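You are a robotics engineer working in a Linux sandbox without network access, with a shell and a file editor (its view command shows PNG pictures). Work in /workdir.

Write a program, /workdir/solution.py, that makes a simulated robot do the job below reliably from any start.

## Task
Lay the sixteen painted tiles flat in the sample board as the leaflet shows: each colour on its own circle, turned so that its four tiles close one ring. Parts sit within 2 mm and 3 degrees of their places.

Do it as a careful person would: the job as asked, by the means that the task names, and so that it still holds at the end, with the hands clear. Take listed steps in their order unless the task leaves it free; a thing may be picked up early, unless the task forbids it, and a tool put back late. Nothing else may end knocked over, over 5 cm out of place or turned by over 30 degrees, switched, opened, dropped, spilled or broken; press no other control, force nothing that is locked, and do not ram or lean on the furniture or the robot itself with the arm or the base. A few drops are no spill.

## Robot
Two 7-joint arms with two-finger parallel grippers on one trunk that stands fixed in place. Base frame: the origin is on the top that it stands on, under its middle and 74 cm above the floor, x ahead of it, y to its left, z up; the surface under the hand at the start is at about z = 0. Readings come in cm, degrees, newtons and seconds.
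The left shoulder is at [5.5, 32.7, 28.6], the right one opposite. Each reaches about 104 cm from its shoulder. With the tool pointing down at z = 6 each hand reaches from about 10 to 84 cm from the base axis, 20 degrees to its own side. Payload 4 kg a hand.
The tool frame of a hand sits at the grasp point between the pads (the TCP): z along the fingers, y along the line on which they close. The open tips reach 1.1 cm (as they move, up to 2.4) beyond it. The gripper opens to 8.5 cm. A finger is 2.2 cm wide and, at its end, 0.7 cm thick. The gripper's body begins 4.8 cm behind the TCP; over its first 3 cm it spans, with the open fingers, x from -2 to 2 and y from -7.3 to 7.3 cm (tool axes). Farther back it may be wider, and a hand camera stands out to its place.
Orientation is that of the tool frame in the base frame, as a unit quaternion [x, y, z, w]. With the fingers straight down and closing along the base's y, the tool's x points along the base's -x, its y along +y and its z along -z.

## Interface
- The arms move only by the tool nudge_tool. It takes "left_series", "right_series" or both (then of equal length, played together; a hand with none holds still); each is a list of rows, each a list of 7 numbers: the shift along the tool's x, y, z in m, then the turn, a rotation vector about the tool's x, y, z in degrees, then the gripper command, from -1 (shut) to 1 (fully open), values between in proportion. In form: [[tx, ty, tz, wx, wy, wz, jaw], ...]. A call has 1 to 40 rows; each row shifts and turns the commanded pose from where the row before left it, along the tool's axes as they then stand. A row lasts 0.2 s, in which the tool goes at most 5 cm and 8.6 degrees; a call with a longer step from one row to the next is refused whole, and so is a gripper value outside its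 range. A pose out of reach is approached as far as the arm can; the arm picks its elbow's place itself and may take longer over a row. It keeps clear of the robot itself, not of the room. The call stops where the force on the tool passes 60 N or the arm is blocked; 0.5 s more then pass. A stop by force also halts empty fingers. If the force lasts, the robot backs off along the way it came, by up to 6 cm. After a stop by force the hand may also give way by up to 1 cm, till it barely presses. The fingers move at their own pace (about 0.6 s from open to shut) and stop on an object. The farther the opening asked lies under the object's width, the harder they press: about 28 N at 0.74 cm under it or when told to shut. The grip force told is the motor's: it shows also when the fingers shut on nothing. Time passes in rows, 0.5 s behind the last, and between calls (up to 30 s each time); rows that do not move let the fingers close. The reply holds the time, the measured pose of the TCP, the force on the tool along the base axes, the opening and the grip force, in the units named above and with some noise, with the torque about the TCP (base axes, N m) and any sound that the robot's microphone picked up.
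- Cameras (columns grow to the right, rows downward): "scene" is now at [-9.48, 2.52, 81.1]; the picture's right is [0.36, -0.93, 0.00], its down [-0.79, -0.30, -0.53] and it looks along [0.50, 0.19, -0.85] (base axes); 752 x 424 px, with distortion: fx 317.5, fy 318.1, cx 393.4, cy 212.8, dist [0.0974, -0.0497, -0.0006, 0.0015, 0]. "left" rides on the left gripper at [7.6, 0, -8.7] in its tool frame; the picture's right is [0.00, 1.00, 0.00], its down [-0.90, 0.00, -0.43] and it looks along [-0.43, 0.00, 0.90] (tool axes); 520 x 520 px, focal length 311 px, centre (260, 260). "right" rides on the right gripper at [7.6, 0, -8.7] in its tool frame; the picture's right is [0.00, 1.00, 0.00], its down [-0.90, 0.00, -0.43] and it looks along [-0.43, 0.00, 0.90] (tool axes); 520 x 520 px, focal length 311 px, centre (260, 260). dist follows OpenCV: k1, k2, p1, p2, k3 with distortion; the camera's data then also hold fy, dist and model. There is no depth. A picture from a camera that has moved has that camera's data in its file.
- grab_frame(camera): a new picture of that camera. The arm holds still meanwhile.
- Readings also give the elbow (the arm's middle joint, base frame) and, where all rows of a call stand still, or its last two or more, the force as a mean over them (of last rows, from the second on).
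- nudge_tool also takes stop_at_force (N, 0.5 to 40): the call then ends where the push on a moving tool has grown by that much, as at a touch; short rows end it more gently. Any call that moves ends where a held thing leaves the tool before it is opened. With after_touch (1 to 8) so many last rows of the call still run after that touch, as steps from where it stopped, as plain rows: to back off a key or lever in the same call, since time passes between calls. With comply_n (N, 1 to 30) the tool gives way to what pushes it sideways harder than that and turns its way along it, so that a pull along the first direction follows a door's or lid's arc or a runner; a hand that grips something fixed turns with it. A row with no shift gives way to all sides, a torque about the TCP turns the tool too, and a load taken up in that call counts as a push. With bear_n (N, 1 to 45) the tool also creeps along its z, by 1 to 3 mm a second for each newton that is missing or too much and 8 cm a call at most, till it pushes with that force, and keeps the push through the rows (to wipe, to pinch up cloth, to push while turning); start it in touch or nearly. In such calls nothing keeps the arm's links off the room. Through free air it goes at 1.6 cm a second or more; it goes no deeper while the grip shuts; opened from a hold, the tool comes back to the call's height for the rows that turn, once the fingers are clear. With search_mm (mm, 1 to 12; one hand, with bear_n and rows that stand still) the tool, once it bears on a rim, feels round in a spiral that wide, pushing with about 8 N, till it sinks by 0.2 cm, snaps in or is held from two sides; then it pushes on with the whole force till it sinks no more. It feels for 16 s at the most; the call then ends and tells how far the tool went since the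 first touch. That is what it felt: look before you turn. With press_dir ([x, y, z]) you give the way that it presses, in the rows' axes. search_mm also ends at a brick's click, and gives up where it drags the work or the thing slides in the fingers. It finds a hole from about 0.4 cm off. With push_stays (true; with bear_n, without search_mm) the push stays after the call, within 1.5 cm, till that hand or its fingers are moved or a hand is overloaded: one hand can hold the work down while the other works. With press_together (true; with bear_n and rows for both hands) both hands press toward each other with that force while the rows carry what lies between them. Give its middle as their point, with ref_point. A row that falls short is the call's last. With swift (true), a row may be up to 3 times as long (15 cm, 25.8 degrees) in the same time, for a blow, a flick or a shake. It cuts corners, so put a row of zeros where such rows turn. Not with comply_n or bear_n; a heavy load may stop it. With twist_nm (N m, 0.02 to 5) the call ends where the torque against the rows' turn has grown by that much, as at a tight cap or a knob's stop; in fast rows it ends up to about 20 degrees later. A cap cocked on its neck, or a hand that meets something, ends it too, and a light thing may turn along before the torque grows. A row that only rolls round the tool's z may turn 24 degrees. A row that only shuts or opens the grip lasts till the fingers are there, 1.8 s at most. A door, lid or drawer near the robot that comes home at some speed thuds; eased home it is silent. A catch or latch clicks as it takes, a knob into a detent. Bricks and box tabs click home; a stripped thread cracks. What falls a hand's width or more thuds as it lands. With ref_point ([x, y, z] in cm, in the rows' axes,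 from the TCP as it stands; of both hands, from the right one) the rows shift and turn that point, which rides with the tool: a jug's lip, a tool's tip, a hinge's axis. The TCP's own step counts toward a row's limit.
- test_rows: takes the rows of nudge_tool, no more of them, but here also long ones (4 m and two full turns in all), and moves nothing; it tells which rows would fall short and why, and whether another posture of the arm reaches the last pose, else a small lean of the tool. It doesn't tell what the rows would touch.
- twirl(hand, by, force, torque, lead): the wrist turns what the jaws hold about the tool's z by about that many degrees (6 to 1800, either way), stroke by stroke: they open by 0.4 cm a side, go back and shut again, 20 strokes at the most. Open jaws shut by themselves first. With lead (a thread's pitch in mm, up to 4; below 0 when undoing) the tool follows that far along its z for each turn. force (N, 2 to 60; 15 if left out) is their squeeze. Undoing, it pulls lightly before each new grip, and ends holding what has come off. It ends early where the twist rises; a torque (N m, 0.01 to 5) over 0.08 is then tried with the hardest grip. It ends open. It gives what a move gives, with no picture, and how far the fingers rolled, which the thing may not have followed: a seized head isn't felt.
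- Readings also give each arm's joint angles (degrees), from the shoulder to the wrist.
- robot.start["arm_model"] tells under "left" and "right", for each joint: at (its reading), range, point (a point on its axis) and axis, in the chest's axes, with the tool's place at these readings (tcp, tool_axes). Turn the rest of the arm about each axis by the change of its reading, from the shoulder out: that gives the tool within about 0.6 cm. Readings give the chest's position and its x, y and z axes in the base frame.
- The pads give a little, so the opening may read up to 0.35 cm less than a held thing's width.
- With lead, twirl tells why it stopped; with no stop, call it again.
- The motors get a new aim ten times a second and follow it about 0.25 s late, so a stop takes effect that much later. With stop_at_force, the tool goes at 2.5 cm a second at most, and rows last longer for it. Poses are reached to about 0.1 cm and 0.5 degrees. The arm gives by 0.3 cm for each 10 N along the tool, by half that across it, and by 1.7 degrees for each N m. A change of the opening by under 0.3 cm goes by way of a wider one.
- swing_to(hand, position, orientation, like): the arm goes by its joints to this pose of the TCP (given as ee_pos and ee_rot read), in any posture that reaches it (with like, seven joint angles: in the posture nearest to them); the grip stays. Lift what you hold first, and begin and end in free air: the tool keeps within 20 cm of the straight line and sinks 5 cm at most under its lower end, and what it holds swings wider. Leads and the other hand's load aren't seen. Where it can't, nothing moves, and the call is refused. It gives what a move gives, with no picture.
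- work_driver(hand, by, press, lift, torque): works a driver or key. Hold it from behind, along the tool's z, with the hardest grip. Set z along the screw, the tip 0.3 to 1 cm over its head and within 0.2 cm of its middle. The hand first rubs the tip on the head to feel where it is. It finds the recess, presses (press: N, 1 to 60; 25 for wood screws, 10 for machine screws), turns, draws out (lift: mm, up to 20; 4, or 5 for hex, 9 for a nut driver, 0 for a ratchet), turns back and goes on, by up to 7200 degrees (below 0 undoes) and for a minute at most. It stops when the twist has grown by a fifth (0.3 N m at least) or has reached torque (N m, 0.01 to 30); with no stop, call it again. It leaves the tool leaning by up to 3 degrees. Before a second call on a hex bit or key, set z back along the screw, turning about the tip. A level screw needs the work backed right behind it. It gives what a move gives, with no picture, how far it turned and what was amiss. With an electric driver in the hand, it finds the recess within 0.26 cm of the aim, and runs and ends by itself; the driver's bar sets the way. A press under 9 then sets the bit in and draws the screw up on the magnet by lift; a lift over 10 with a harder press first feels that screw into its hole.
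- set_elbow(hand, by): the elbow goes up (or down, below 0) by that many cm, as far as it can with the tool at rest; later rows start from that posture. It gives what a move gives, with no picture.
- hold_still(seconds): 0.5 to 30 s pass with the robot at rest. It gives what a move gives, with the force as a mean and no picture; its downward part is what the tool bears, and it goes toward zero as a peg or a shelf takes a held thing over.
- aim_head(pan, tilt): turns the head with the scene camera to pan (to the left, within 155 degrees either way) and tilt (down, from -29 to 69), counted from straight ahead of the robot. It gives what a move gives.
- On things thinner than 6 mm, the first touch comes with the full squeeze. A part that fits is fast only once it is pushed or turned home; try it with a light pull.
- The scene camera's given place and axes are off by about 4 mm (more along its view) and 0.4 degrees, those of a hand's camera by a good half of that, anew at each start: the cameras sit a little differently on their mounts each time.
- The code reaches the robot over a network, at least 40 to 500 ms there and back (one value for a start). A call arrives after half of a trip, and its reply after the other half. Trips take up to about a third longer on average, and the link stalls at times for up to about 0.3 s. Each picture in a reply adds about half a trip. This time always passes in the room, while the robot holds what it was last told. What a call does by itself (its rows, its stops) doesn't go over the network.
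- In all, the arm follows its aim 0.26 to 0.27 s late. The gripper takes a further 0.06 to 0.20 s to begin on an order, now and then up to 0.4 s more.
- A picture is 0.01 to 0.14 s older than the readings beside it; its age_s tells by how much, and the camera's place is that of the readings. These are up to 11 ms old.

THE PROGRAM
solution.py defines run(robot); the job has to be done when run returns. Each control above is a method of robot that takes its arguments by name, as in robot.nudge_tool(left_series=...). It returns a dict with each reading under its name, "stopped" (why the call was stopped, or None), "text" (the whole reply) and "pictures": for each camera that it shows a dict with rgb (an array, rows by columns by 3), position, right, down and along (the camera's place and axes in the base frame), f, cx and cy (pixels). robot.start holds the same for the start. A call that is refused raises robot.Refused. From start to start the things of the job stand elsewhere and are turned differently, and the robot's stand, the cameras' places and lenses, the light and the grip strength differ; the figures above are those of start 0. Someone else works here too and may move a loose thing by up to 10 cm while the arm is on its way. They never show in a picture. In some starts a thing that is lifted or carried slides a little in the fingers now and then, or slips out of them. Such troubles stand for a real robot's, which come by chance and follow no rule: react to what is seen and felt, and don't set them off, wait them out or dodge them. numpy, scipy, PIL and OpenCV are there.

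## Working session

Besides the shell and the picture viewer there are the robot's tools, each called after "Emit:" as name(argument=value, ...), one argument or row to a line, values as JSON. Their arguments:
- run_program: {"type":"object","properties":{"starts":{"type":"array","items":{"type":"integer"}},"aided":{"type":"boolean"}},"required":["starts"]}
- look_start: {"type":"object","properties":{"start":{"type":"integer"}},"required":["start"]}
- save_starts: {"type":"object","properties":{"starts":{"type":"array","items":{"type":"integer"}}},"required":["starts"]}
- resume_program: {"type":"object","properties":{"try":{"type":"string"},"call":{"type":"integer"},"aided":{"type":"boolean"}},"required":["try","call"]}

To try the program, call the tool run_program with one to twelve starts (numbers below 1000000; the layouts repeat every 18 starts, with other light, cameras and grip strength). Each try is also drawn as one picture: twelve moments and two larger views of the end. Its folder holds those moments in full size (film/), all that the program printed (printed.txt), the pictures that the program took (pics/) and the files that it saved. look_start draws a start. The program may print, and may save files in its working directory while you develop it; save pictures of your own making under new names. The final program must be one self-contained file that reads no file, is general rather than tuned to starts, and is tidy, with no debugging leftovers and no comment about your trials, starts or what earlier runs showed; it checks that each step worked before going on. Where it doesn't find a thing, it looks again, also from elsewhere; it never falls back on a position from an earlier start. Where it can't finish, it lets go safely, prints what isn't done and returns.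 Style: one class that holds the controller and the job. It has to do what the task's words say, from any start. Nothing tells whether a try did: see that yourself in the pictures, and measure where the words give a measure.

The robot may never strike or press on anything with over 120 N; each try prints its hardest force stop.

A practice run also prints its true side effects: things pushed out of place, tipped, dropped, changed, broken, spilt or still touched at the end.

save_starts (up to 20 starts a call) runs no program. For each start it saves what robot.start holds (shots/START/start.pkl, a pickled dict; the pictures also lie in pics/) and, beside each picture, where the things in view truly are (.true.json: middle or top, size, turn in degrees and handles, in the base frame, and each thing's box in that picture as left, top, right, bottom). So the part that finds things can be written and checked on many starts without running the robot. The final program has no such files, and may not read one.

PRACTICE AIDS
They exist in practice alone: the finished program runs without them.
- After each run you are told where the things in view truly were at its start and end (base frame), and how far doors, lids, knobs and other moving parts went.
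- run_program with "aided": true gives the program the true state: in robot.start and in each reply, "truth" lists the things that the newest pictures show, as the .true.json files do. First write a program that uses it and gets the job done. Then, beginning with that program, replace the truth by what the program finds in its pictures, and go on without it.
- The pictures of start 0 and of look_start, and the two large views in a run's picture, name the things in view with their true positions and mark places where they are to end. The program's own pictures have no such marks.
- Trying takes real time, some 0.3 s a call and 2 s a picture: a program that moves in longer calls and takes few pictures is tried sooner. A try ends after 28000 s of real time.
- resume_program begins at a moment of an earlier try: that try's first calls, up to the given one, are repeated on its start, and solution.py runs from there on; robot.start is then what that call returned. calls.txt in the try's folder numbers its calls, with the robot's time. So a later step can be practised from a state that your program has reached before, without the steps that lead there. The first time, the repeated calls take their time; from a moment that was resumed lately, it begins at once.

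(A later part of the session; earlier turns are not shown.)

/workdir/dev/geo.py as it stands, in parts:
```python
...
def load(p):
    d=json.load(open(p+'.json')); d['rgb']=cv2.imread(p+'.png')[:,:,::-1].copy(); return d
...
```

```bash
cd /workdir; cat > dev/p1_head.py <<'E'
"""Lay the sixteen painted tiles in the sample board, colour by colour as the leaflet shows.

Lengths are in cm and angles in degrees.  A pose is a 4 x 4 matrix, in the base frame unless
said otherwise.  A tile's pose sits in the middle of its painted face, with the centre of its
quarter ring at the corner towards -x, -y.  The board's pose sits on the table, under the
middle of its four panes, with the label towards -y.
"""
from itertools import product
from types import SimpleNamespace as Record

import cv2
import numpy as np
from numpy.linalg import inv, norm
from scipy.interpolate import make_interp_spline
from scipy.optimize import least_squares, linear_sum_assignment
from scipy.sparse.csgraph import dijkstra
from scipy.spatial import cKDTree
from scipy.spatial.distance import cdist
from scipy.spatial.transform import Rotation

# The colours in the leaflet's order, each with the share of red, green and blue that it absorbs.
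INKS = {"orange": (0.03, 0.36, 0.85), "blue": (0.82, 0.60, 0.18),
        "green": (0.80, 0.38, 0.74), "grey": (0.60, 0.57, 0.51)}

TILE_WIDTH, TILE_HEIGHT = 5.0, 0.9
# One half of a tile's ornament, from the ring's corner: (darkness, half width, course).
STROKES = [
    (0.99, 0.13, [(0.74, 0.91), (1.30, 1.74), (1.49, 2.42), (1.33, 3.25), (0.82, 3.58), (0.52, 3.16)]),
    (0.77, 0.09, [(4.41, 4.73), (3.72, 4.53), (3.20, 4.46), (3.07, 4.19), (3.43, 3.99)]),
    (0.77, 0.09, [(1.36, 1.35), (1.90, 2.19), (2.02, 2.59), (1.97, 2.92)]),
    (0.73, 0.09, [(0.48, 1.39), (0.72, 1.89), (0.66, 2.31)]),
    (0.74, 0.10, [(2.39, 4.72), (2.70, 4.80), (3.30, 4.83)]),
    (1.00, 0.10, [(1.72, 1.72), (2.46, 2.46)]), (0.74, 0.11, [(3.76, 3.76), (4.33, 4.33)]),
    (0.30, 0.42, [(1.16, 1.16), (2.10, 2.10)]), (0.25, 0.14, [(0.17, 0.17), (0.91, 0.91)]),
    (1.00, 0.29, [(0.67, 3.20)]), (1.00, 0.20, [(1.90, 3.20)]), (1.00, 0.26, [(2.65, 2.65)]),
    (1.00, 0.13, [(0.55, 2.20)]), (0.95, 0.08, [(1.89, 4.84)]), (0.34, 0.46, [(4.93, 4.93)])]

BOARD_HALF, LABEL_WIDTH = 12.6, 1.6
FLOOR_Z, FRAME_Z = 1.8, 2.2
PANES = np.array([(-6.0, 6.0), (6.0, 6.0), (-6.0, -6.0), (6.0, -6.0)])
PANE_HALF, CELL_OFFSET, CIRCLE_RADII = 5.21, 2.65, (4.12, 4.6)

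# The leaflet's stand: its length, and its profile as (depth behind the front edge, height).
LEAFLET_LENGTH, LEAFLET_PROFILE = 42.0, [(0.0, 0.0), (13.3, 26.7), (14.6, 26.7), (19.5, 0.0)]

# The robot as balls.  Upright arm: (link, height, offset along the bending axes, radius).
ARM_BALLS = [(0, 4, 0, 4.9), (0, 11, 0, 4.9), (1, 17, 0, 4.9), (1, 23, 0, 5.2),
             (1, 28.6, 2.4, 5.2), (1, 28.6, -2.4, 5.2), (2, 36, 0, 5.6), (2, 42, 0, 5.0),
             (2, 48, 0, 4.9), (3, 54, 0, 4.9), (3, 60, 0, 5.0), (3, 65, 0, 5.4),
             (3, 70.7, 2.2, 5.1), (3, 70.7, -2.2, 5.1), (4, 77, 0, 5.2), (4, 83, 0, 4.6),
             (4, 89, 0, 4.1), (5, 95, 0, 4.2), (5, 102.1, 1.5, 4.2), (5, 102.1, -1.5, 4.2),
             (6, 107, 0, 4.2), (6, 112, 0, 4.0), (6, 117, 0, 4.0)]
# Hand, in the tool frame, and the head's mast, in the base frame: (x, y, z, radius).
HAND_BALLS = [(5, 2.2, -17, 3.0), (5, -2.2, -17, 3.0), (4.8, 0, -12.3, 2.2), (7.8, 0, -9.8, 2.9),
              (-4, 0, -12.5, 2.0), (0, 0, -11.5, 4.2), (0, 0, -7.8, 3.6),
              (0, 4.7, -5.8, 2.5), (0, -4.7, -5.8, 2.5)]
FINGER_BALLS = [(0, 4.0, -2.2, 1.9), (0, -4.0, -2.2, 1.9), (0, 3.4, 0.7, 1.3), (0, -3.4, 0.7, 1.3)]
MAST_BALLS = ([(0, 0, 2, 5.0), (0, 0, 5, 4.8), (-10, 0, 78, 11.0)]
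              + [(x, y, 10.3, 2.4) for x in np.arange(-10, 5.8, 2.6) for y in (-0.9, 0.9)]
              + [(1.2 - 0.17 * z, 0, z, 2.4) for z in np.arange(13, 70, 3.0)])
# How far the finger tips reach beyond the TCP, by opening.
TIP_REACH = ([2.1, 4.3, 5.0, 5.8, 6.8, 8.5], [2.39, 2.24, 2.12, 1.95, 1.70, 1.12])
DOWN = np.diag([-1.0, 1.0, -1.0, 1.0])

MARGIN = 1.0       # room kept round the arm
CARRY_Z = 5.2      # height of a carried tile's face
READY, LOOSE, SHUT = 6.4, 5.7, 0.0   # openings: to take a tile, to let it go, to hold it


def frame(x=0.0, y=0.0, z=0.0, yaw=0.0, pitch=0.0):
    cz, sz, cy, sy = (f(np.radians(angle)) for angle in (yaw, pitch) for f in (np.cos, np.sin))
    return np.array([[cz * cy, -sz, cz * sy, x], [sz * cy, cz, sz * sy, y], [-sy, 0, cy, z], [0, 0, 0, 1]])


def motion(step):
    """The pose made of a shift and a rotation vector."""
    pose = frame(*step[:3])
    pose[:3, :3] = Rotation.from_rotvec(step[3:], degrees=True).as_matrix()
    return pose


def step_between(start, end):
    """The shift and rotation vector, in the axes of start, that lead to end."""
    change = inv(start) @ end
    return np.r_[change[:3, 3], Rotation.from_matrix(change[:3, :3]).as_rotvec(degrees=True)]


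def gap(start, end):
    """The distance and the angle between two poses."""
    step = step_between(start, end)
    return norm(step[:3]), norm(step[3:])


def raised(pose, height):
    return frame(z=height) @ pose


def apply(pose, points):
    return np.asarray(points) @ pose[:3, :3].T + pose[:3, 3]


def yaw_of(pose):
    return np.degrees(np.arctan2(pose[1, 0] - pose[0, 1], pose[0, 0] + pose[1, 1]))


def tilt_of(pose):
    return np.degrees(np.arccos(min(1.0, abs(pose[2, 2]))))


def wrapped(angle):
    return (angle + 180) % 360 - 180


def lattice(xs, ys, zs):
    """All points with these coordinates; the axes of the result run along x, y and z."""
    return np.stack(np.meshgrid(xs, ys, zs, indexing="ij"), -1).squeeze().astype(float)


def blurred(image, sigma):
    return cv2.GaussianBlur(np.asarray(image, np.float32), (0, 0), sigma)


class TileLayer:
    """The controller of the two arms, and the job."""

    def __init__(self, robot):
        self.robot, self.now = robot, robot.start
        self.random = np.random.default_rng(0)
        self.arms = [self.model_arm(name) for name in ("right", "left")]
        self.arm = self.arms[0]     # the arm at work; the other one is parked
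        self.ornament = self.paint_ornament()
        self.outlines = self.outline_board()
        self.table_tint = self.table = self.walls = self.leaflet = self.board = None
        self.cells = []             # the sixteen places in the board
        self.tiles = []             # the tiles that lie loose
        self.held = None            # the tile in the fingers, with its pose in the tool frame
        self.spots = self.doubt = None   # points on the table, and how likely a tile hides at each

E
cat > dev/p2_kin.py <<'E'
    # ------------------------------------------------------------------ the arms' geometry

    def model_arm(self, name):
        """An arm's joints and balls, as they stand when it is upright."""
        model = self.now["arm_model"][name]
        axes = np.array(model["axis"]) / norm(model["axis"], axis=1)[:, None]
        points = np.array(model["point"]) + self.now["chest position"]
        tool = frame(*np.add(model["tcp"], self.now["chest position"]))
        tool[:3, :3] = Rotation.from_matrix(np.transpose(model["tool_axes"])).as_matrix()
        arm = Record(name=name, limits=np.array(model["range"]), screws=self.screws(axes, points))
        back = self.links(arm, -np.array([model["at"]]))[0]
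        arm.axes = np.array([link[:3, :3] @ axis for link, axis in zip(back, axes)])
        arm.points = np.array([apply(link, point) for link, point in zip(back, points)])
        arm.screws, arm.tool = self.screws(arm.axes, arm.points), back[7] @ tool
        arm.shoulder = np.r_[arm.points[0, :2], arm.points[1, 2]]
        arm.lengths = np.diff([*arm.points[1::2, 2], arm.tool[2, 3]])
        arm.signs = np.sign(arm.axes.sum(1))

        balls = np.array([(link, arm.shoulder[0], arm.shoulder[1] + side, height, radius)
                          for link, height, side, radius in ARM_BALLS]
                         + [(7, *apply(arm.tool, ball[:3]), ball[3]) for ball in HAND_BALLS + FINGER_BALLS])
        arm.ball_link, arm.ball_centre, arm.ball_radius = balls[:, 0].astype(int), balls[:, 1:4], balls[:, 4]
        arm.ball_pairs = np.nonzero(balls[:, None, 3] - balls[None, :, 3] > 40)

        arm.aim, arm.opening = self.tool_pose(arm), self.now[name + "_grip_width"]
        arm.mount = inv(arm.aim) @ self.camera_pose(self.now["pictures"][name])
        arm.mount_error, arm.calibrated, arm.parked = np.zeros(6), False, False
        return arm

    @staticmethod
    def screws(axes, points):
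        screws = np.zeros((7, 4, 4))
        screws[:, :3, :3] = np.cross(np.eye(3), axes[:, None])
        screws[:, :3, 3] = np.cross(points, axes)
        return screws

    @staticmethod
    def links(arm, postures):
        """For each posture, how the foot and the seven links have moved from upright."""
        angles = np.radians(postures)[:, :, None, None]
        turns = np.eye(4) + np.sin(angles) * arm.screws + (1 - np.cos(angles)) * (arm.screws @ arm.screws)
        links = np.tile(np.eye(4), (len(postures), 8, 1, 1))
        for joint in range(7):
            links[:, joint + 1] = links[:, joint] @ turns[:, joint]
        return links

    def tools(self, arm, postures):
        return self.links(arm, postures)[:, 7] @ arm.tool

    def balls(self, arm, postures):
        links = self.links(arm, postures)[:, arm.ball_link, :3]
        return np.einsum("nbij,bj->nbi", links[..., :3], arm.ball_centre) + links[..., 3]

    def converge(self, arm, postures, goals, rounds):
        """Bring the tool to the goals by the least joint motion; tell which postures got there."""
        for _ in range(rounds):
            links = self.links(arm, postures)
            tools = links[:, 7] @ arm.tool
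            axes = np.einsum("njab,jb->nja", links[:, :7, :3, :3], arm.axes)
            points = np.einsum("njab,jb->nja", links[:, :7, :3, :3], arm.points) + links[:, :7, :3, 3]
            jacobian = np.concatenate([np.cross(axes, tools[:, None, :3, 3] - points), 30 * axes], 2)
            turn = 15 * np.cross(tools[:, :3, :3], goals[..., :3, :3], axis=-2).sum(2)
            error = np.concatenate([goals[..., :3, 3] - tools[:, :3, 3], turn], 1)
            pull = np.linalg.solve(jacobian.transpose(0, 2, 1) @ jacobian + 0.02 * np.eye(6), error[..., None])
            postures = postures + np.clip(np.degrees(jacobian @ pull)[..., 0], -15, 15)
        return postures, norm(error, axis=1) < 0.15

    def postures(self, arm, goals):
        """The postures that reach these tool poses, each with the index of its pose."""
        goals = np.reshape(goals, (-1, 4, 4))
        upper, fore, hand = arm.lengths
        spans = goals[:, :3, 3] - hand * goals[:, :3, 2] - arm.shoulder
        near = [i for i, span in enumerate(spans) if 24 < norm(span) < upper + fore - 0.15]
        if not near:
            return np.zeros((0, 7)), np.zeros(0, int)
        index, swivel = np.array(list(product(near, range(-75, 76, 15)))).T
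        span, swivel = spans[index], np.radians(swivel)[:, None]
        length = norm(span, axis=1, keepdims=True)
        side = np.cross([0, 0, 1], span)
        side /= norm(side, axis=1, keepdims=True) + 1e-9
        along = (upper ** 2 - fore ** 2 + length ** 2) / (2 * length)
        elbow = along * span / length + np.sqrt(upper ** 2 - along ** 2) * (
            np.cos(swivel) * np.cross(span / length, side) + np.sin(swivel) * side)

        angles, turned = [], Rotation.identity(len(index))
        wanted = Rotation.from_matrix(goals[index, :3, :3] @ arm.tool[:3, :3].T)
        for direction in (elbow, span - elbow, goals[index, :3, 2]):
            x, y, z = turned.inv().apply(direction).T
            angles += [np.arctan2(y, x), np.arctan2(np.hypot(x, y), z)]
            turned = turned * Rotation.from_euler("ZY", np.transpose(angles[-2:]))
        angles = np.degrees([*angles, (turned.inv() * wanted).as_rotvec()[:, 2]]).T
        for bend in (1, 5):     # the shoulder and the wrist may each bend the other way round
            twin = angles.copy()
            twin[:, bend] *= -1
            twin[:, [bend - 1, bend + 1]] += 180
            angles, index = np.r_[angles, twin], np.r_[index, index]
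        postures = wrapped(angles) * arm.signs
        good = self.joint_room(arm, postures) > 0
        postures, reached = self.converge(arm, postures[good], goals[index[good]], 4)
        reached &= self.joint_room(arm, postures) > 3
        return postures[reached], index[good][reached]

    @staticmethod
    def joint_room(arm, postures):
        return np.minimum(postures - arm.limits[:, 0], arm.limits[:, 1] - postures).min(-1)

    def follow(self, arm, postures, path):
        """The postures that the arm goes through along a path, from each of these starts."""
        course, able = [postures], np.ones(len(postures), bool)
        for pose in path:
            postures, reached = self.converge(arm, postures, pose, 3)
            able &= reached & (self.joint_room(arm, postures) > 3) & (abs(postures - course[-1]).max(1) < 14)
            course.append(postures)
            if not able.any():
                break
        return np.stack(course, 1), able

    # ------------------------------------------------------------------ room to move

    def robot_balls(self, without=None):
        """The mast and the arms as they stand: centres and radii."""
        mast, arms = np.array(MAST_BALLS), [arm for arm in self.arms if arm is not without]
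        return (np.vstack([mast[:, :3]] + [self.balls(arm, self.posture(arm)[None])[0] for arm in arms]),
                np.concatenate([mast[:, 3]] + [arm.ball_radius for arm in arms]))

    def leaflet_distance(self, points):
        if self.leaflet is None:
            return np.full(points.shape[:-1], np.inf)
        local = apply(inv(self.leaflet), points)
        profile = np.array(LEAFLET_PROFILE)
        sides, offsets = np.diff(profile, axis=0), local[..., None, 1:] - profile[:-1]
        outside = ((offsets @ [[0, -1], [1, 0]] * sides).sum(-1) / norm(sides, axis=1)).max(-1)
        return np.hypot(outside.clip(0), (abs(local[..., 0]) - LEAFLET_LENGTH / 2).clip(0))

    def free_distance(self, arm, points):
        """How far these points are from the leaflet, the walls and the rest of the robot."""
        if arm.parked or self.arm is not arm:
            centres, radii = self.parked_balls(arm)
        else:
            centres, radii = self.robot_balls(without=arm)
        robot = (cdist(points.reshape(-1, 3), centres) - radii).min(1).reshape(points.shape[:-1])
        flat = apply(inv(self.table.pose), points)[..., :2]
        walls = np.minimum(flat - self.walls[0], self.walls[1] - flat).min(-1)
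        return np.minimum(np.minimum(robot, walls), self.leaflet_distance(points))

    def board_distance(self, points):
        """How far these points lie beside the board."""
        local = apply(inv(self.board @ frame(y=-LABEL_WIDTH / 2)), points)[..., :2]
        return (abs(local) - [BOARD_HALF, BOARD_HALF + LABEL_WIDTH / 2]).max(-1)

    def clearance(self, arm, postures, working=False):
        """The room round the arm in each posture.  Working fingers may come down to the table."""
        balls = self.balls(arm, postures)
        first, second = arm.ball_pairs
        own = norm(balls[:, first] - balls[:, second], axis=2) - arm.ball_radius[first] - arm.ball_radius[second]
        moving = arm.ball_link > 1
        balls, radii = balls[:, moving], arm.ball_radius[moving]
        height = balls[..., 2] - FLOOR_Z - TILE_HEIGHT
        if working:
            height += FLOOR_Z * (self.board_distance(balls) > radii)
            height[:, -len(FINGER_BALLS):] = np.inf
        return np.minimum(own.min(1), (np.minimum(height, self.free_distance(arm, balls)) - radii).min(1))

    def finger_room(self, tool, opening, others):
        """The height of the fingers above the table, the board and these tiles, at any grip."""
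        points = apply(tool, np.vstack([
            lattice([-1.15, -0.6, 0, 0.6, 1.15], np.outer([-1, 1], width / 2 + np.array([0.05, 0.4, 0.8])).ravel(),
                    np.interp(width, *TIP_REACH) - np.array([0, 0.6, 1.2, 2.0])).reshape(-1, 3)
            for width in (TILE_WIDTH, opening)]))
        ground = FRAME_Z * (self.board_distance(points) < 0.15)
        for pose in others:
            local = apply(inv(pose), points)
            over = abs(local[:, :2]).max(1) < TILE_WIDTH / 2 + 0.15
            ground = np.maximum(ground, over * (points[:, 2] - local[:, 2]))
        return (points[:, 2] - ground).min()

    def swing_is_clear(self, arm, start, end):
        course = np.linspace(start, end, 3 + int(abs(end - start).max() / 2))
        room = self.clearance(arm, course)
        return room.min() >= min(MARGIN, room[0] - 0.2, room[-1] - 0.2)

    def route(self, arm, goal):
        """Postures that lead from the present one to the goal by clear swings, or None."""
        ends = np.array([self.posture(arm), goal])
        if self.swing_is_clear(arm, *ends):
            return [goal]
        stops, lifted, tools = [self.park_posture(arm)[None]], ends, self.tools(arm, ends)
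        for height in range(4, 37, 4):
            lifted = self.converge(arm, lifted, frame(z=height) @ tools, 3)[0]
            if height % 12 == 4:
                stops.append(lifted)
        for spread in (10, 25, 50):
            share = self.random.random((50, 1))
            stops.append(share * lifted[0] + (1 - share) * lifted[1] + self.random.normal(0, spread, (50, 7)))
        stops = np.vstack(stops)
        stops = stops[(self.joint_room(arm, stops) > 5) & (self.clearance(arm, stops) > MARGIN + 0.5)]
        stops = np.r_[ends, stops]
        cost, clear = cdist(stops, stops) + 20, set()
        for _ in range(400):
            before = dijkstra(cost, indices=0, return_predecessors=True)[1]
            if before[1] < 0:
                break
            path = [1]
            while path[0] != 0:
                path.insert(0, before[path[0]])
            for leg in zip(path, path[1:]):
                if leg not in clear and not self.swing_is_clear(arm, *stops[list(leg)]):
                    cost[leg] = cost[leg[::-1]] = 0
                    break
                clear.add(leg)
            else:
                return stops[path[1:]]
        return None

    def park_posture(self, arm):
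        """Upright, with the hand high up: out of the other arm's way and the head's view."""
        side = np.sign(arm.shoulder[1])
        return np.array([35 * side, -8, -43 * side, 55, 0, 90, 0]) * arm.signs

    def parked_balls(self, arm):
        """The rest of the robot as it will stand when this arm works."""
        mast, other = np.array(MAST_BALLS), self.other(arm)
        return (np.r_[mast[:, :3], self.balls(other, self.park_posture(other)[None])[0]],
                np.r_[mast[:, 3], other.ball_radius])

    def other(self, arm):
        return self.arms[arm is self.arms[0]]

E
cat > dev/p3_move.py <<'E'
    # ------------------------------------------------------------------ moving

    def posture(self, arm):
        return np.array(self.now[arm.name + "_joint angles"])

    def tool_pose(self, arm):
        pose = frame(*self.now[arm.name + "_ee_pos"])
        pose[:3, :3] = Rotation.from_quat(self.now[arm.name + "_ee_rot"]).as_matrix()
        return pose

    def command(self, name, aim, **arguments):
        """Move the working arm; return why it was stopped, if it was."""
        self.now = getattr(self.robot, name)(**arguments)
        reached = self.tool_pose(self.arm)
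        distance, angle = gap(aim, reached)
        self.arm.aim = reached if self.now["stopped"] or distance > 0.6 or angle > 2 else aim
        self.arm.parked = False
        return self.now["stopped"] or ("it fell short" if distance > 1.5 or angle > 5 else None)

    @staticmethod
    def path(start, end, stride=3.0):
        """Poses along the straight way to end, one for each row."""
        step, shift = step_between(start, end), end[:3, 3] - start[:3, 3]
        count = int(max(norm(shift) / stride, norm(step[3:]) / 7)) + 1
        return [frame(*shift * share) @ start @ motion(np.r_[0, 0, 0, step[3:] * share])
                for share in np.arange(1, count + 1) / count]

    def rows(self, start, path):
        jaw = self.arm.opening / 4.25 - 1
        return [[*(step_between(a, b) / [100, 100, 100, 1, 1, 1]).tolist(), min(jaw, 1.0)]
                for a, b in zip([start, *path], path)]

    def glide(self, path, **options):
        """Lead the tool through these poses; return why it was stopped, if it was."""
        for first in range(0, len(path), 40):
            part = path[first:first + 40]
            stop = self.command("nudge_tool", part[-1], **options,
                                **{self.arm.name + "_series": self.rows(self.arm.aim, part)})
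            if stop:
                return stop
        return None

    def lift(self, height):
        return self.glide(self.path(self.arm.aim, raised(self.arm.aim, height), 1.5))

    def set_opening(self, opening):
        if opening != self.arm.opening:
            self.arm.opening = opening
            self.glide([self.arm.aim] * 3)

    def swing(self, tool, posture=None):
        """Go by the joints to a pose of the tool; a swing ends more exactly than rows do."""
        if posture is None:
            posture = self.converge(self.arm, self.posture(self.arm)[None], tool, 4)[0][0]
        try:
            stop = self.command("swing_to", tool, hand=self.arm.name, position=tool[:3, 3].tolist(),
                                orientation=Rotation.from_matrix(tool[:3, :3]).as_quat().tolist(),
                                like=posture.tolist())
        except self.robot.Refused as refusal:
            stop = str(refusal)
        if stop:
            raise RuntimeError(f"the {self.arm.name} arm did not get there: {stop}")

    def travel(self, goal):
        """Bring the working arm through free air to a posture."""
        for _ in range(3):
            route = self.route(self.arm, goal)
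            if route is None:
                continue
            for stop in route:
                self.swing_straight(stop)
                if abs(self.posture(self.arm) - stop).max() > 6:
                    break
            else:
                return
        raise RuntimeError(f"the {self.arm.name} arm found no free way")

    def swing_straight(self, goal):
        """Swing to a posture, in halves where the tool would stray too far for one swing."""
        course = np.linspace(self.posture(self.arm), goal, 21)
        tools = self.tools(self.arm, course)
        places = tools[:, :3, 3]
        stray = norm(places - np.linspace(places[0], places[-1], 21), axis=1).max()
        if stray > 15 or places[:, 2].min() < places[[0, -1], 2].min() - 3:
            self.swing_straight(course[10])
            self.swing_straight(goal)
        else:
            self.swing(tools[-1], goal)

    def park(self):
        if not self.arm.parked:
            self.travel(self.park_posture(self.arm))
            self.arm.parked = True

    def work_with(self, arm):
        if arm is not self.arm:
            self.park()
            self.arm = arm

E
cat > dev/p4_see.py <<'E'
    # ------------------------------------------------------------------ pictures

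    @staticmethod
    def camera_pose(picture):
        pose = frame(*picture["position"])
        axes = np.transpose([picture["right"], picture["down"], picture["along"]])
        pose[:3, :3] = Rotation.from_matrix(axes).as_matrix()
        return pose

    def view(self, picture, arm=None):
        """A picture with its camera, and with a mask of where the robot does not block it."""
        given = self.camera_pose(picture)
        view = Record(rgb=np.asarray(picture["rgb"], np.float32), given=given, pose=given,
                      focal=np.array([picture["f"], picture.get("fy", picture["f"])]),
                      centre=np.array([picture["cx"], picture["cy"]]) - 0.5,
                      lens=np.array(picture.get("dist", np.zeros(5))))
        view.open = np.ones(view.rgb.shape[:2], np.uint8)
        if arm:
            view.pose, view.tool = given @ motion(arm.mount_error), given @ inv(arm.mount)
            width = self.now[arm.name + "_grip_width"]
            tip, half = np.interp(width, *TIP_REACH), width / 2
            self.hide(view, view.tool, lattice([-4, 3.9], [-4, 4], [-7.6]))
            for side in (-1, 1):
                finger = lattice([-1.2, 1.2], side * (half + np.array([-0.03, 0.9])), [tip + 0.1, tip - 4])
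                joints = lattice([-2.0, 2.0], side * (half + np.array([-0.4, 3.6])), [tip - 3.6, -6.5])
                self.hide(view, view.tool, finger)
                self.hide(view, view.tool, joints)
        centres, radii = self.robot_balls(without=arm)
        for centre, radius in zip(centres, radii):
            sight = centre - view.pose[:3, 3]
            if norm(sight) > radius + 3:
                across = np.linalg.svd(sight[None])[2][1:]
                angles = np.radians(np.arange(0, 360, 30))
                self.hide(view, frame(*centre), 1.1 * radius * np.c_[np.cos(angles), np.sin(angles)] @ across)
        return view

    def photo(self, arm=None):
        """A new view from a hand's camera, or else from the head's."""
        camera = arm.name if arm else "scene"
        return self.view(self.robot.grab_frame(camera=camera)["pictures"][camera], arm)

    @staticmethod
    def project(view, points):
        local = (points - view.pose[:3, 3]) @ view.pose[:3, :3]
        flat = local[..., :2] / np.maximum(local[..., 2:], 0.1)
        if view.lens.any():
            square = np.minimum((flat ** 2).sum(-1, keepdims=True), 2.0)
            flat = flat * (1 + view.lens[0] * square + view.lens[1] * square ** 2)
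        return flat * view.focal + view.centre

    def sample(self, view, image, points):
        """What an image of this view holds at these points; zero outside it."""
        pixels = self.project(view, points).clip(-1e4, 1e4).astype(np.float32)
        return cv2.remap(image, pixels if pixels.ndim == 3 else pixels[:, None], None, cv2.INTER_LINEAR).reshape(
            points.shape[:-1] + image.shape[2:])

    def hide(self, view, pose, corners, mask=None):
        """Strike a convex body from the view's mask, or from another one."""
        pixels = self.project(view, apply(pose, corners.reshape(-1, 3))).clip(-1e4, 1e4)
        outline = cv2.convexHull(pixels.round().astype(np.int32))
        cv2.fillConvexPoly(view.open if mask is None else mask, outline, 0)

    def mask(self, view, tiles=(), board=False):
        """The view's mask without the leaflet, the held tile and these other things."""
        mask = view.open.copy()
        if self.leaflet is not None:
            ends = LEAFLET_LENGTH / 2 + 0.5
            self.hide(view, self.leaflet, np.array([(x, *p) for x in (-ends, ends) for p in LEAFLET_PROFILE]), mask)
        if board:
            self.hide(view, self.board, lattice([-13.4, 13.4], [-15, 13.4], [0, 2.7]), mask)
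        if self.held and hasattr(view, "tool"):
            tiles = [*tiles, view.tool @ self.held.pose]
        for pose in tiles:
            self.hide(view, pose, lattice([-2.7, 2.7], [-2.7, 2.7], [0.05, -TILE_HEIGHT]), mask)
        return mask

    @staticmethod
    def tints(view):
        light = np.log(blurred(view.rgb, 0.8) + 6)
        return np.dstack([light[..., 1] - light[..., 0], light[..., 2] - light[..., 1]])

    def table_share(self, view):
        """For each pixel 1 if it has the colour of the table on which the robot stands."""
        tints = self.tints(view)
        if self.table_tint is None:
            angles = np.radians(np.arange(-90, 91, 3))
            around = np.c_[np.cos(angles), np.sin(angles), 0 * angles] * np.arange(8, 22)[:, None, None]
            self.table_tint = np.median(self.sample(view, tints, around)[self.sample(view, view.open, around) > 0], 0)
        return (norm(tints - self.table_tint, axis=2) < 0.5 * norm(self.table_tint)).astype(np.float32)

    @staticmethod
    def best_match(images, patterns, turns, scale):
        """For each pixel the best sum of the patterns' fits over these turns, and that turn."""
        middle = [(len(patterns[0]) - 1) / 2] * 2
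        scores = np.array([sum(cv2.filter2D(
            image, -1, cv2.warpAffine(pattern, cv2.getRotationMatrix2D(middle, float(turn), 1), pattern.shape),
            borderType=cv2.BORDER_CONSTANT) for image, pattern in zip(images, patterns)) for turn in turns])
        return scores.max(0) / scale, np.asarray(turns)[scores.argmax(0)]

    # ------------------------------------------------------------------ the table and the leaflet

    def find_table(self, views):
        """Find the table's outline.  Walls may stand just beyond it, so the arms stay inside."""
        points = lattice(np.arange(-100, 150.0), np.arange(-150, 150.0), [0])
        seen = sum(self.sample(view, self.table_share(view) * view.open, points) > 0.5 for view in views)
        seen = cv2.morphologyEx(np.uint8(seen > 0), cv2.MORPH_OPEN, np.ones((3, 3), np.uint8))
        _, labels, stats, _ = cv2.connectedComponentsWithStats(seen)
        top = (seen > 0) & (stats[labels, cv2.CC_STAT_AREA] > 150)
        if not top.any():
            raise RuntimeError("the table is not in sight")
        middle, size, yaw = cv2.minAreaRect(points[top, :2].astype(np.float32))
        self.table = Record(pose=frame(*middle, 0, yaw), half=np.array(size) / 2 + 0.5)
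        shoulders = apply(inv(self.table.pose), [arm.shoulder for arm in self.arms])[:, :2]
        low, high = (np.minimum(-self.table.half - 1.5, shoulders.min(0) - 8),
                     np.maximum(self.table.half + 1.5, shoulders.max(0) + 8))
        if self.walls is None:
            centres, radii = self.robot_balls()
            arms = apply(inv(self.table.pose), centres[len(MAST_BALLS):])[:, :2]
            reach = radii[len(MAST_BALLS):, None]
            self.walls = (arms - reach).min(0), (arms + reach).max(0)
            self.walls = [apply(self.table.pose, [*corner, 0]) for corner in self.walls]
        return low, high

    def on_table(self, points, rim=0.0):
        return (abs(apply(inv(self.table.pose), points)[..., :2]) < self.table.half - rim).all(-1)

    def table_plan(self, height):
        """Points 0.5 cm apart over the whole table."""
        reach = abs(self.table.pose[:2, :2]) @ self.table.half
        return lattice(*(np.arange(m - r, m + r, 0.5) for m, r in zip(self.table.pose[:2, 3], reach)), [height])

    def find_board_from_afar(self, view):
        """The board's rough pose, by its dark frame and pale panes, or None."""
        points = self.table_plan(FRAME_Z)
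        known = self.sample(view, view.open, points) * self.on_table(points)
        other = 1 - self.sample(view, self.table_share(view), points)
        light = self.sample(view, view.rgb.mean(2), points)
        dark = np.clip(2 - 1.6 * light / np.median(light[known * (1 - other) > 0.5]), 0, 1) * other

        local = lattice(np.arange(-21, 21.1, 0.5), np.arange(-21, 21.1, 0.5), [0])[..., :2]
        rim = (abs(local + [0, LABEL_WIDTH / 2]) - [BOARD_HALF, BOARD_HALF + LABEL_WIDTH / 2]).max(-1)
        pane = abs(abs(local) - PANES[1]).max(-1) < PANE_HALF
        bars = (abs(local).max(-1) < BOARD_HALF) & ~pane
        outline = np.float32((rim < 0) & (rim > -2)) - ((rim > 0) & (rim < 2))
        score, turn = self.best_match([np.float32(known * (other - 0.5)), np.float32(known * dark)],
                                      [outline / abs(outline).sum(), np.float32(bars / bars.sum() - pane / pane.sum())],
                                      range(0, 360, 3), 1.0)
        best = np.unravel_index(score.argmax(), score.shape)
        self.note("board score", score[best])
        return frame(*points[best][:2], 0, turn[best]) if score[best] > 0.45 else None

    def find_leaflet(self, view):
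        """Find the leaflet by its long, pale lower edge; keep the known place if it is hidden."""
        points = self.table_plan(0)
        known = self.sample(view, view.open, points) * self.on_table(points, 1.5)
        known = known * (self.board_distance(points) > 0.5)
        table = self.sample(view, self.table_share(view), points)
        light = self.sample(view, view.rgb.mean(2), points)
        pale = (1 - table) * (light > 0.8 * np.median(light[known * table > 0.5]))

        local = lattice(np.arange(-23, 23.1, 0.5), np.arange(-23, 23.1, 0.5), [0])
        along, depth = abs(local[..., 0]) <= LEAFLET_LENGTH / 2, local[..., 1]
        front, back = np.float32(along & (depth < 0) & (depth > -1.6)), np.float32(along & (depth > 0) & (depth < 1.6))
        score, turn = self.best_match([np.float32(known * table), np.float32(known * pale)],
                                      [front - back, back - front], np.arange(0, 360, 2), 2 * front.sum())
        best = np.unravel_index(score.argmax(), score.shape)
        self.note("leaflet score", score[best])
        if score[best] > 0.55:
            self.leaflet = frame(*points[best], turn[best])

    # ------------------------------------------------------------------ the board

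    @staticmethod
    def outline_board():
        """Points on the board's edges: their cross-sections, and the way from pale to dark."""
        paper = FLOOR_Z + 0.03
        edges = []      # (place, way, cross-section as (offset, height), is it the outer rim?)
        for quarter in range(4):
            out, along = frame(yaw=90 * quarter)[:2, :2].T
            for pane in PANES:
                for angle in np.radians(np.arange(10, 81, 7)):
                    way = np.cos(angle) * out + np.sin(angle) * along
                    edges.append((pane + CIRCLE_RADII[0] * way, way, [(0, paper)] * 3, False))
                    edges.append((pane + CIRCLE_RADII[1] * way, -way, [(0, paper)] * 3, False))
                edges += [(pane + PANE_HALF * out + side * offset * along, out,
                           [(0, paper), (0, FRAME_Z - 0.15), (0.15, FRAME_Z)], False)
                          for side in (-1, 1) for offset in np.arange(0.8, 4.5, 0.45)]
            half, top = (BOARD_HALF + LABEL_WIDTH, FLOOR_Z) if quarter == 3 else (BOARD_HALF, FRAME_Z)
            edges += [(half * out + offset * along, -out, [(0, 0), (0, top - 0.05), (0.05, top)], True)
                      for offset in np.arange(-11.5, 11.6, 0.5)]
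        return Record(sections=np.array([[(*(place + offset * way), height) for offset, height in section]
                                         for place, way, section, _ in edges]),
                      ways=np.array([(*edge[1], 0) for edge in edges]), outer=np.array([edge[3] for edge in edges]))

    def trace_board(self, view, board, reach):
        """Look for the board's edges within reach of where they should be.

        Gives the edge points in the board's frame, their ways, the sight lines on which they
        were found (in the camera's frame) and how many edge points should be visible."""
        sections, ways, outer = self.outlines.sections, self.outlines.ways, self.outlines.outer
        eye = apply(inv(board), view.pose[:3, 3])
        shadows = eye + (sections - eye) * eye[2] / (eye[2] - sections[..., 2:])
        points = sections[np.arange(len(ways)), (shadows * ways[:, None]).sum(2).argmin(1)]
        offsets = np.linspace(-reach, reach, 33)
        lines = apply(board, points[:, None] + offsets[:, None] * ways[:, None])
        laid = [board @ cell.pose for cell in self.cells if cell.filled]
        visible = self.sample(view, self.mask(view, laid + [tile.pose for tile in self.tiles]), lines).all(1)

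        colours = self.sample(view, view.rgb, lines) + 8
        pale = np.where(outer[:, None], 1.5 * np.log(colours[..., 1] / colours[..., 0]),
                        colours.min(2) / colours.min(2).max(1, keepdims=True))
        fall = -np.gradient(cv2.GaussianBlur(pale, (9, 1), 1.5, borderType=cv2.BORDER_REPLICATE), axis=1)
        row, peak = np.arange(len(fall)), fall[:, 1:-1].argmax(1) + 1
        before, top, after = (fall[row, peak + shift] for shift in (-1, 0, 1))
        offset = offsets[peak] + np.clip((before - after) / (before - 2 * top + after - 1e-9), -1, 1) * reach / 32
        found = visible & (pale[row, (peak - 8).clip(0)] - pale[row, (peak + 8).clip(0, 32)] > 0.2) & (top >= after)
        sights = apply(inv(view.pose) @ board, points + offset[:, None] * ways)
        return points[found], ways[found], sights[found], visible.sum()

    def fit_board(self, views, board, reaches, arm=None):
        """Fit the board's pose to the views; with an arm, its camera's mounting as well.

        Gives the pose and the share of the visible edge points that agree with it."""
        for reach in reaches:
            traces = [self.trace_board(view, board, reach) for view in views]

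            def misfit(change):
                errors = [change[:3] * [0.3, 0.3, 0.06], change[3:] * 2]
                to_board = inv(board @ frame(change[0], change[1], 0, change[2]))
                for view, (points, ways, sights, _) in zip(views, traces):
                    camera = to_board @ (view.given @ motion(change[3:]) if arm else view.pose)
                    eye, rays = camera[:3, 3], sights @ camera[:3, :3].T
                    hits = eye + rays * ((points[:, 2] - eye[2]) / rays[:, 2])[:, None]
                    errors.append(((hits - points) * ways).sum(1) * view.focal[0] / norm(sights, axis=1))
                return np.concatenate(errors)

            fit = least_squares(misfit, np.r_[0, 0, 0, arm.mount_error if arm else []], loss="soft_l1", f_scale=0.4)
            board = board @ frame(fit.x[0], fit.x[1], 0, fit.x[2])
            if arm:
                arm.mount_error = fit.x[3:]
                for view in views:
                    view.pose = view.given @ motion(arm.mount_error)
        agreeing = (abs(fit.fun[len(fit.x):]) < 1.0).sum()
        self.note("board fit", board[:2, 3], yaw_of(board), agreeing, sum(trace[3] for trace in traces),
                  np.median(abs(fit.fun)))
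        return board, agreeing / max(60, sum(trace[3] for trace in traces))

    def read_circles(self, view):
        """Give each cell the colour of the circle in its pane."""
        angles = np.radians([a for a in range(0, 360, 5) if 15 < a % 90 < 75])
        circle = np.c_[np.cos(angles), np.sin(angles), 0 * angles]
        likeness = []
        for pane in PANES:
            middle = self.board @ frame(*pane, FLOOR_Z)
            ink, paper = (apply(middle, radius * circle) for radius in (np.mean(CIRCLE_RADII), 3.0))
            seen = self.sample(view, view.open, ink) * self.sample(view, view.open, paper) > 0
            ratio = self.sample(view, view.rgb, ink)[seen] / self.sample(view, view.rgb, paper)[seen]
            likeness.append(self.ink_likeness(1 - np.median(ratio, 0)) if seen.sum() > 4 else np.zeros(4))
        colours = [list(INKS)[i] for i in linear_sum_assignment(np.array(likeness), maximize=True)[1]]
        self.cells = [Record(colour=colour, filled=False,
                             pose=frame(*pane, FLOOR_Z + TILE_HEIGHT, turn) @ frame(CELL_OFFSET, CELL_OFFSET))
                      for colour, pane in zip(colours, PANES) for turn in (0, 90, 180, 270)]

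    # ------------------------------------------------------------------ the tiles

    @staticmethod
    def paint_ornament():
        """A tile's face as points, and how dark the paint is at each."""
        points = lattice(np.arange(-37, 38) / 16, np.arange(-37, 38) / 16, [0])
        places = points[..., :2] + TILE_WIDTH / 2
        radius = norm(places - 0.12, axis=2)

        def cover(depth):
            return np.clip(depth / 0.08 + 0.5, 0, 1)

        ink = np.maximum(0.41 * cover(radius - 3.95), cover(radius - 4.12)) * cover(4.72 - radius)
        for darkness, half_width, course in STROKES:
            if len(course) > 1:
                spline = make_interp_spline(np.linspace(0, 1, len(course)), course, k=min(3, len(course) - 1))
                course = spline(np.linspace(0, 1, 80))
            ink = np.maximum(ink, darkness * cover(half_width - cKDTree(course).query(places)[0]))
        return Record(points=points, ink=np.maximum(ink, ink.T).astype(np.float32),
                      band=abs(radius - 4.42) < 0.18)

    @staticmethod
    def ink_likeness(absorbed):
        inks = np.array(list(INKS.values()))
        return inks @ absorbed / norm(inks, axis=1) / (norm(absorbed) + 1e-6)

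    def fit_tile(self, view, pose, mask, level=False):
        """Fit the ornament to a tile near this pose, or give None.  A level tile keeps its height."""
        face, eye = self.ornament, view.pose[:3, 3]
        grain = norm(pose[:3, 3] - eye) / view.focal[0]
        ramps = np.dstack([np.ones_like(face.ink), face.points[..., :2]])
        for blur, flat in [(0.3, True)] * 3 + [(0.2, level)] * 3 + [(0.12, level)] * 2 + [(0.07, level)] * 3:
            points = apply(pose, face.points)
            seen = self.sample(view, mask, points) > 0
            if seen.mean() < 0.55:
                return None
            sigma = 16 * max(blur, 0.7 * grain)
            weight = blurred(seen, sigma) + 1e-6
            colours = blurred(self.sample(view, view.rgb, points) * seen[..., None], sigma) / weight[..., None]
            ink = blurred(face.ink * seen, np.hypot(sigma, 10 * grain)) / (blurred(seen, np.hypot(sigma, 10 * grain)) + 1e-6)
            slope, white = np.polyfit(ink[seen], colours[seen], 1)
            if slope.min() > -3:
                return None
            shown = ((colours - white) @ slope / (slope @ slope))[seen]

            # How the ornament would slide over the tile's plane if the tile shifted or turned.
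            rays = face.points[seen] - apply(inv(pose), eye)
            slide = 16 * np.stack(np.gradient(ink), -1)[seen]
            slide = np.c_[slide, -(slide * rays[:, :2]).sum(1) / rays[:, 2]]
            moves = np.c_[slide, np.radians(np.cross(face.points[seen], slide))] * ([1, 1, 0, 0, 0, 1] if flat else 1)
            terms = np.c_[-moves, ramps[seen], ramps[seen] * ink[seen, None]]
            trust = np.ones(len(shown))
            for _ in range(2):
                weighted = terms.T * trust
                solution = np.linalg.solve(weighted @ terms + np.diag([1, 1, 1, .01, .01, .01] + [0] * 6), weighted @ shown)
                trust = 1 / (1 + ((shown - terms @ solution) / 0.15) ** 2)
            pose = pose @ motion(np.clip(solution[:6], [-.5] * 3 + [-8] * 3, [.5] * 3 + [8] * 3))
        match = np.corrcoef(shown, ink[seen])[0, 1]
        absorbed = 1 - np.median(colours[seen & face.band], 0) / white if (seen & face.band).any() else -slope / white
        colour = list(INKS)[self.ink_likeness(absorbed).argmax()]
        return Record(pose=pose, colour=colour, match=match, grain=grain, absorbed=absorbed) if match > 0.8 else None

    def find_tiles(self, view):
        """The tiles in a hand's view, on the table or on the board, except those that are laid."""
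        mask = self.mask(view, [self.board @ cell.pose for cell in self.cells if cell.filled])
        eye = view.pose[:3, 3]
        light = blurred(view.rgb[..., 1] + view.rgb.min(2), max(0.5, 0.1 * view.focal[0] / eye[2]))
        disc = np.float32(norm(lattice(range(-9, 10), range(-9, 10), [0]), axis=2) <= 9.3)
        pattern = blurred(self.ornament.ink, 3.5)[1::4, 1::4]
        pattern = (np.average(pattern, weights=disc) - pattern) * disc
        found = []
        for height in (TILE_HEIGHT, FLOOR_Z + TILE_HEIGHT + 0.5):
            points = lattice(*(middle + np.arange(-40, 40, 0.25) for middle in eye[:2]), [height])
            plan = blurred(self.sample(view, light, points), 0.7)
            mean, square = (cv2.filter2D(image, -1, disc / disc.sum()) for image in (plan, plan ** 2))
            spread = np.sqrt(np.maximum(square - mean ** 2, (0.04 * mean + 1) ** 2) * disc.sum())
            score, turn = self.best_match([plan], [pattern], range(0, 360, 12), spread * norm(pattern))
            score *= self.sample(view, mask, points) * (self.on_table(points, -3) & (norm(points - eye, axis=2) < 58))
            if height > FLOOR_Z:
                score *= self.board_distance(points) < 2.5
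            peaks = np.argwhere((score > 0.45) & (score == cv2.dilate(score, np.ones((9, 9)))))
            for peak in sorted(map(tuple, peaks), key=lambda at: -score[at])[:30]:
                if all(norm(points[peak][:2] - tile.pose[:2, 3]) > 2 for tile in found):
                    tile = self.measure_tile(view, frame(*points[peak], turn[peak]), mask)
                    if tile and all(gap(tile.pose, other.pose)[0] > 1 for other in found):
                        found.append(tile)
        return found

    def measure_tile(self, view, guess, mask):
        """Fit a loose tile: flat on the table, unless the picture clearly shows it otherwise."""
        free = self.fit_tile(view, guess, mask)
        eye, near = view.pose[:3, 3], free.pose if free else guess
        place = eye + (near[:3, 3] - eye) * (eye[2] - TILE_HEIGHT) / (eye[2] - near[2, 3])
        flat = self.fit_tile(view, frame(*place, yaw_of(near)), mask, level=True)
        if flat and self.board_distance(place) > 2 and not (free and 1 - flat.match > 1.5 * (1 - free.match) + 0.01):
            return flat
        return free if free and 0.5 < free.pose[2, 3] < 5 and tilt_of(free.pose) < 40 else None

    def note(self, *words):
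        pass

E
cat > dev/build.py <<'E'
import sys,glob,os
parts=sorted(glob.glob('/workdir/dev/p[0-9]_*.py'))
src=''.join(open(p).read() for p in parts)
open('/workdir/dev/main.py','w').write(src)
if len(sys.argv)>1:
    extra=''.join('\n\n'+open('/workdir/dev/'+a).read() for a in sys.argv[1:] if a!='pure')
    open('/workdir/solution.py','w').write(src+extra)
E
cat > dev/t_scene.py <<'E'
import sys,pickle,json,time; sys.path.insert(0,'/workdir/dev')
from main import *
np.set_printoptions(suppress=True,precision=2,linewidth=200)
import glob
for s in sorted(int(p.split('/')[-1]) for p in glob.glob('/workdir/shots/*')):
    st=pickle.load(open(f'/workdir/shots/{s}/start.pkl','rb'))
    truth={(t['name'],tuple(t['centre'])):t for c in('scene','left','right') for t in json.load(open(f'/workdir/shots/{s}/pics/000_{c}.true.json'))['things']}
    t0=time.time(); L=TileLayer(Record(start=st)); notes=[]; L.note=lambda *a:notes.append(a)
    v=L.view(st['pictures']['scene']); L.find_table([v])
    c=apply(L.table.pose,lattice([-1,1],[-1,1],[0]).reshape(-1,3)*[*L.table.half,0])
    L.board=L.find_board_from_afar(v); b=[t for t in truth.values() if 'board' in t['name']][0]
    tb=frame(*b['centre'][:2],0,b['yaw'])@frame(y=0.8)
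    if L.board is not None: e=step_between(tb,L.board)[[0,1,5]]
    else: e=None; L.board=tb
    L.board=tb
    L.find_leaflet(v)
    print(s,L.table_tint,c.min(0)[:2],c.max(0)[:2],'board err',e,[round(float(n[1]),2) for n in notes],'leaflet',None if L.leaflet is None else (L.leaflet[:2,3],round(yaw_of(L.leaflet))),round(time.time()-t0,1))
    if s in (0,2,9,15):
        im=st['pictures']['scene']['rgb'].copy(); m=L.mask(v); im[m==0]//=2; im[(L.table_share(v)>0)&(m>0),0]=200; cv2.imwrite(f'/tmp/s{s}.png',im[:,:,::-1])
a=[cv2.imread(f'/tmp/s{s}.png') for s in (0,2,9,15)]; cv2.imwrite('/tmp/a.png',np.vstack([np.hstack(a[:2]),np.hstack(a[2:])]))
E
python3 dev/build.py; python3 dev/t_scene.py
```

```text
0 [0.39 0.  ] [-13.5 -39.5] [108.5  40.5] board err [ 1. -0.  0.] [1.31, 0.94] leaflet (array([47. , 20.5]), 0) 7.9
1 [ 0.41 -0.02] [-13.5 -38.5] [105.5  41.5] board err [-0.32  0.39  1.  ] [1.22, 0.67] leaflet (array([34. , 21.5]), -4) 7.8
2 [ 0.41 -0.01] [ -9.5 -45.5] [70.5 74.5] board err [-0.08 -0.4  -0.  ] [1.21, 0.99] leaflet (array([51. , 11.5]), -90) 7.4
3 [0.42 0.01] [-12.22 -39.58] [105.71  39.33] board err [-0.91  0.04 -1.  ] [1.24, 0.89] leaflet (array([45.28, 20.42]), 2) 7.4
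4 [ 0.32 -0.04] [-13.5 -38.5] [106.5  40.5] board err [ 0.75 -0.05 -1.  ] [1.09, 0.65] leaflet (array([34., 19.]), 4) 7.5
5 [ 0.38 -0.04] [-13.5 -39.5] [106.5  39.5] board err [-0.19 -0.4  -1.  ] [1.24, 0.74] leaflet (array([42.5, 19.5]), 0) 7.5
6 [ 0.42 -0.04] [ -8.5 -38.5] [105.5  41.5] board err [-0.35  0.08 -0.  ] [1.19, 0.88] leaflet (array([53., 21.]), -2) 7.4
7 [ 0.36 -0.03] [-12.5 -38.5] [105.5  40.5] board err [-0.72  0.19  1.  ] [1.21, 0.96] leaflet (array([39.5, 19. ]), 0) 7.5
8 [ 0.4  -0.03] [-11.5 -39.5] [105.5  39.5] board err [-0.5 -0.9  0. ] [1.33, 0.92] leaflet (array([48., 20.]), 0) 7.9
9 [0.43 0.01] [ -9.5 -38.5] [109.5  41.5] board err [-1.5  0.5  0. ] [1.31, 0.96] leaflet (array([46.5, 20.5]), 0) 7.9
10 [0.42 0.  ] [-11.5 -39.5] [106.5  40.5] board err [ 0.1 -0.3  0. ] [1.31, 0.96] leaflet (array([49.5, 19.5]), 0) 7.8
11 [ 0.39 -0.02] [-13.5 -39.5] [106.5  40.5] board err [ 0.27 -0.38  1.  ] [1.23, 0.87] leaflet (array([56.5, 20. ]), 2) 7.6
12 [ 0.45 -0.  ] [-13.5 -39.5] [105.5  39.5] board err [-0.9  -0.88 -1.  ] [1.21, 0.69] leaflet (array([43.5, 19.5]), 0) 7.8
13 [ 0.4 -0. ] [-11.5 -39.5] [105.5  40.5] board err [-0.63  0.53  0.  ] [1.2, 0.68] leaflet (array([35., 20.]), 0) 7.7
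14 [ 0.44 -0.02] [-13.5 -39.5] [106.5  41.5] board err [ 0.25  0.21 -0.  ] [1.14, 0.63] leaflet (array([42.5, 21.5]), -2) 8.2
15 [ 0.38 -0.01] [ -8.5 -46.5] [70.5 72.5] board err [0.6  0.17 0.  ] [1.18, 1.0] leaflet (array([50.5, 15. ]), -90) 7.8
16 [ 0.4  -0.02] [-13.5 -38.5] [106.5  40.5] board err [ 0. -0.  0.] [1.31, 0.95] leaflet (array([48.5, 19.5]), 0) 8.1
17 [ 0.41 -0.03] [-14.1  -40.71] [107.7   41.18] board err [ 0.04 -0.01  0.  ] [1.26, 0.83] leaflet (array([47.9 , 20.79]), -4) 8.3
```

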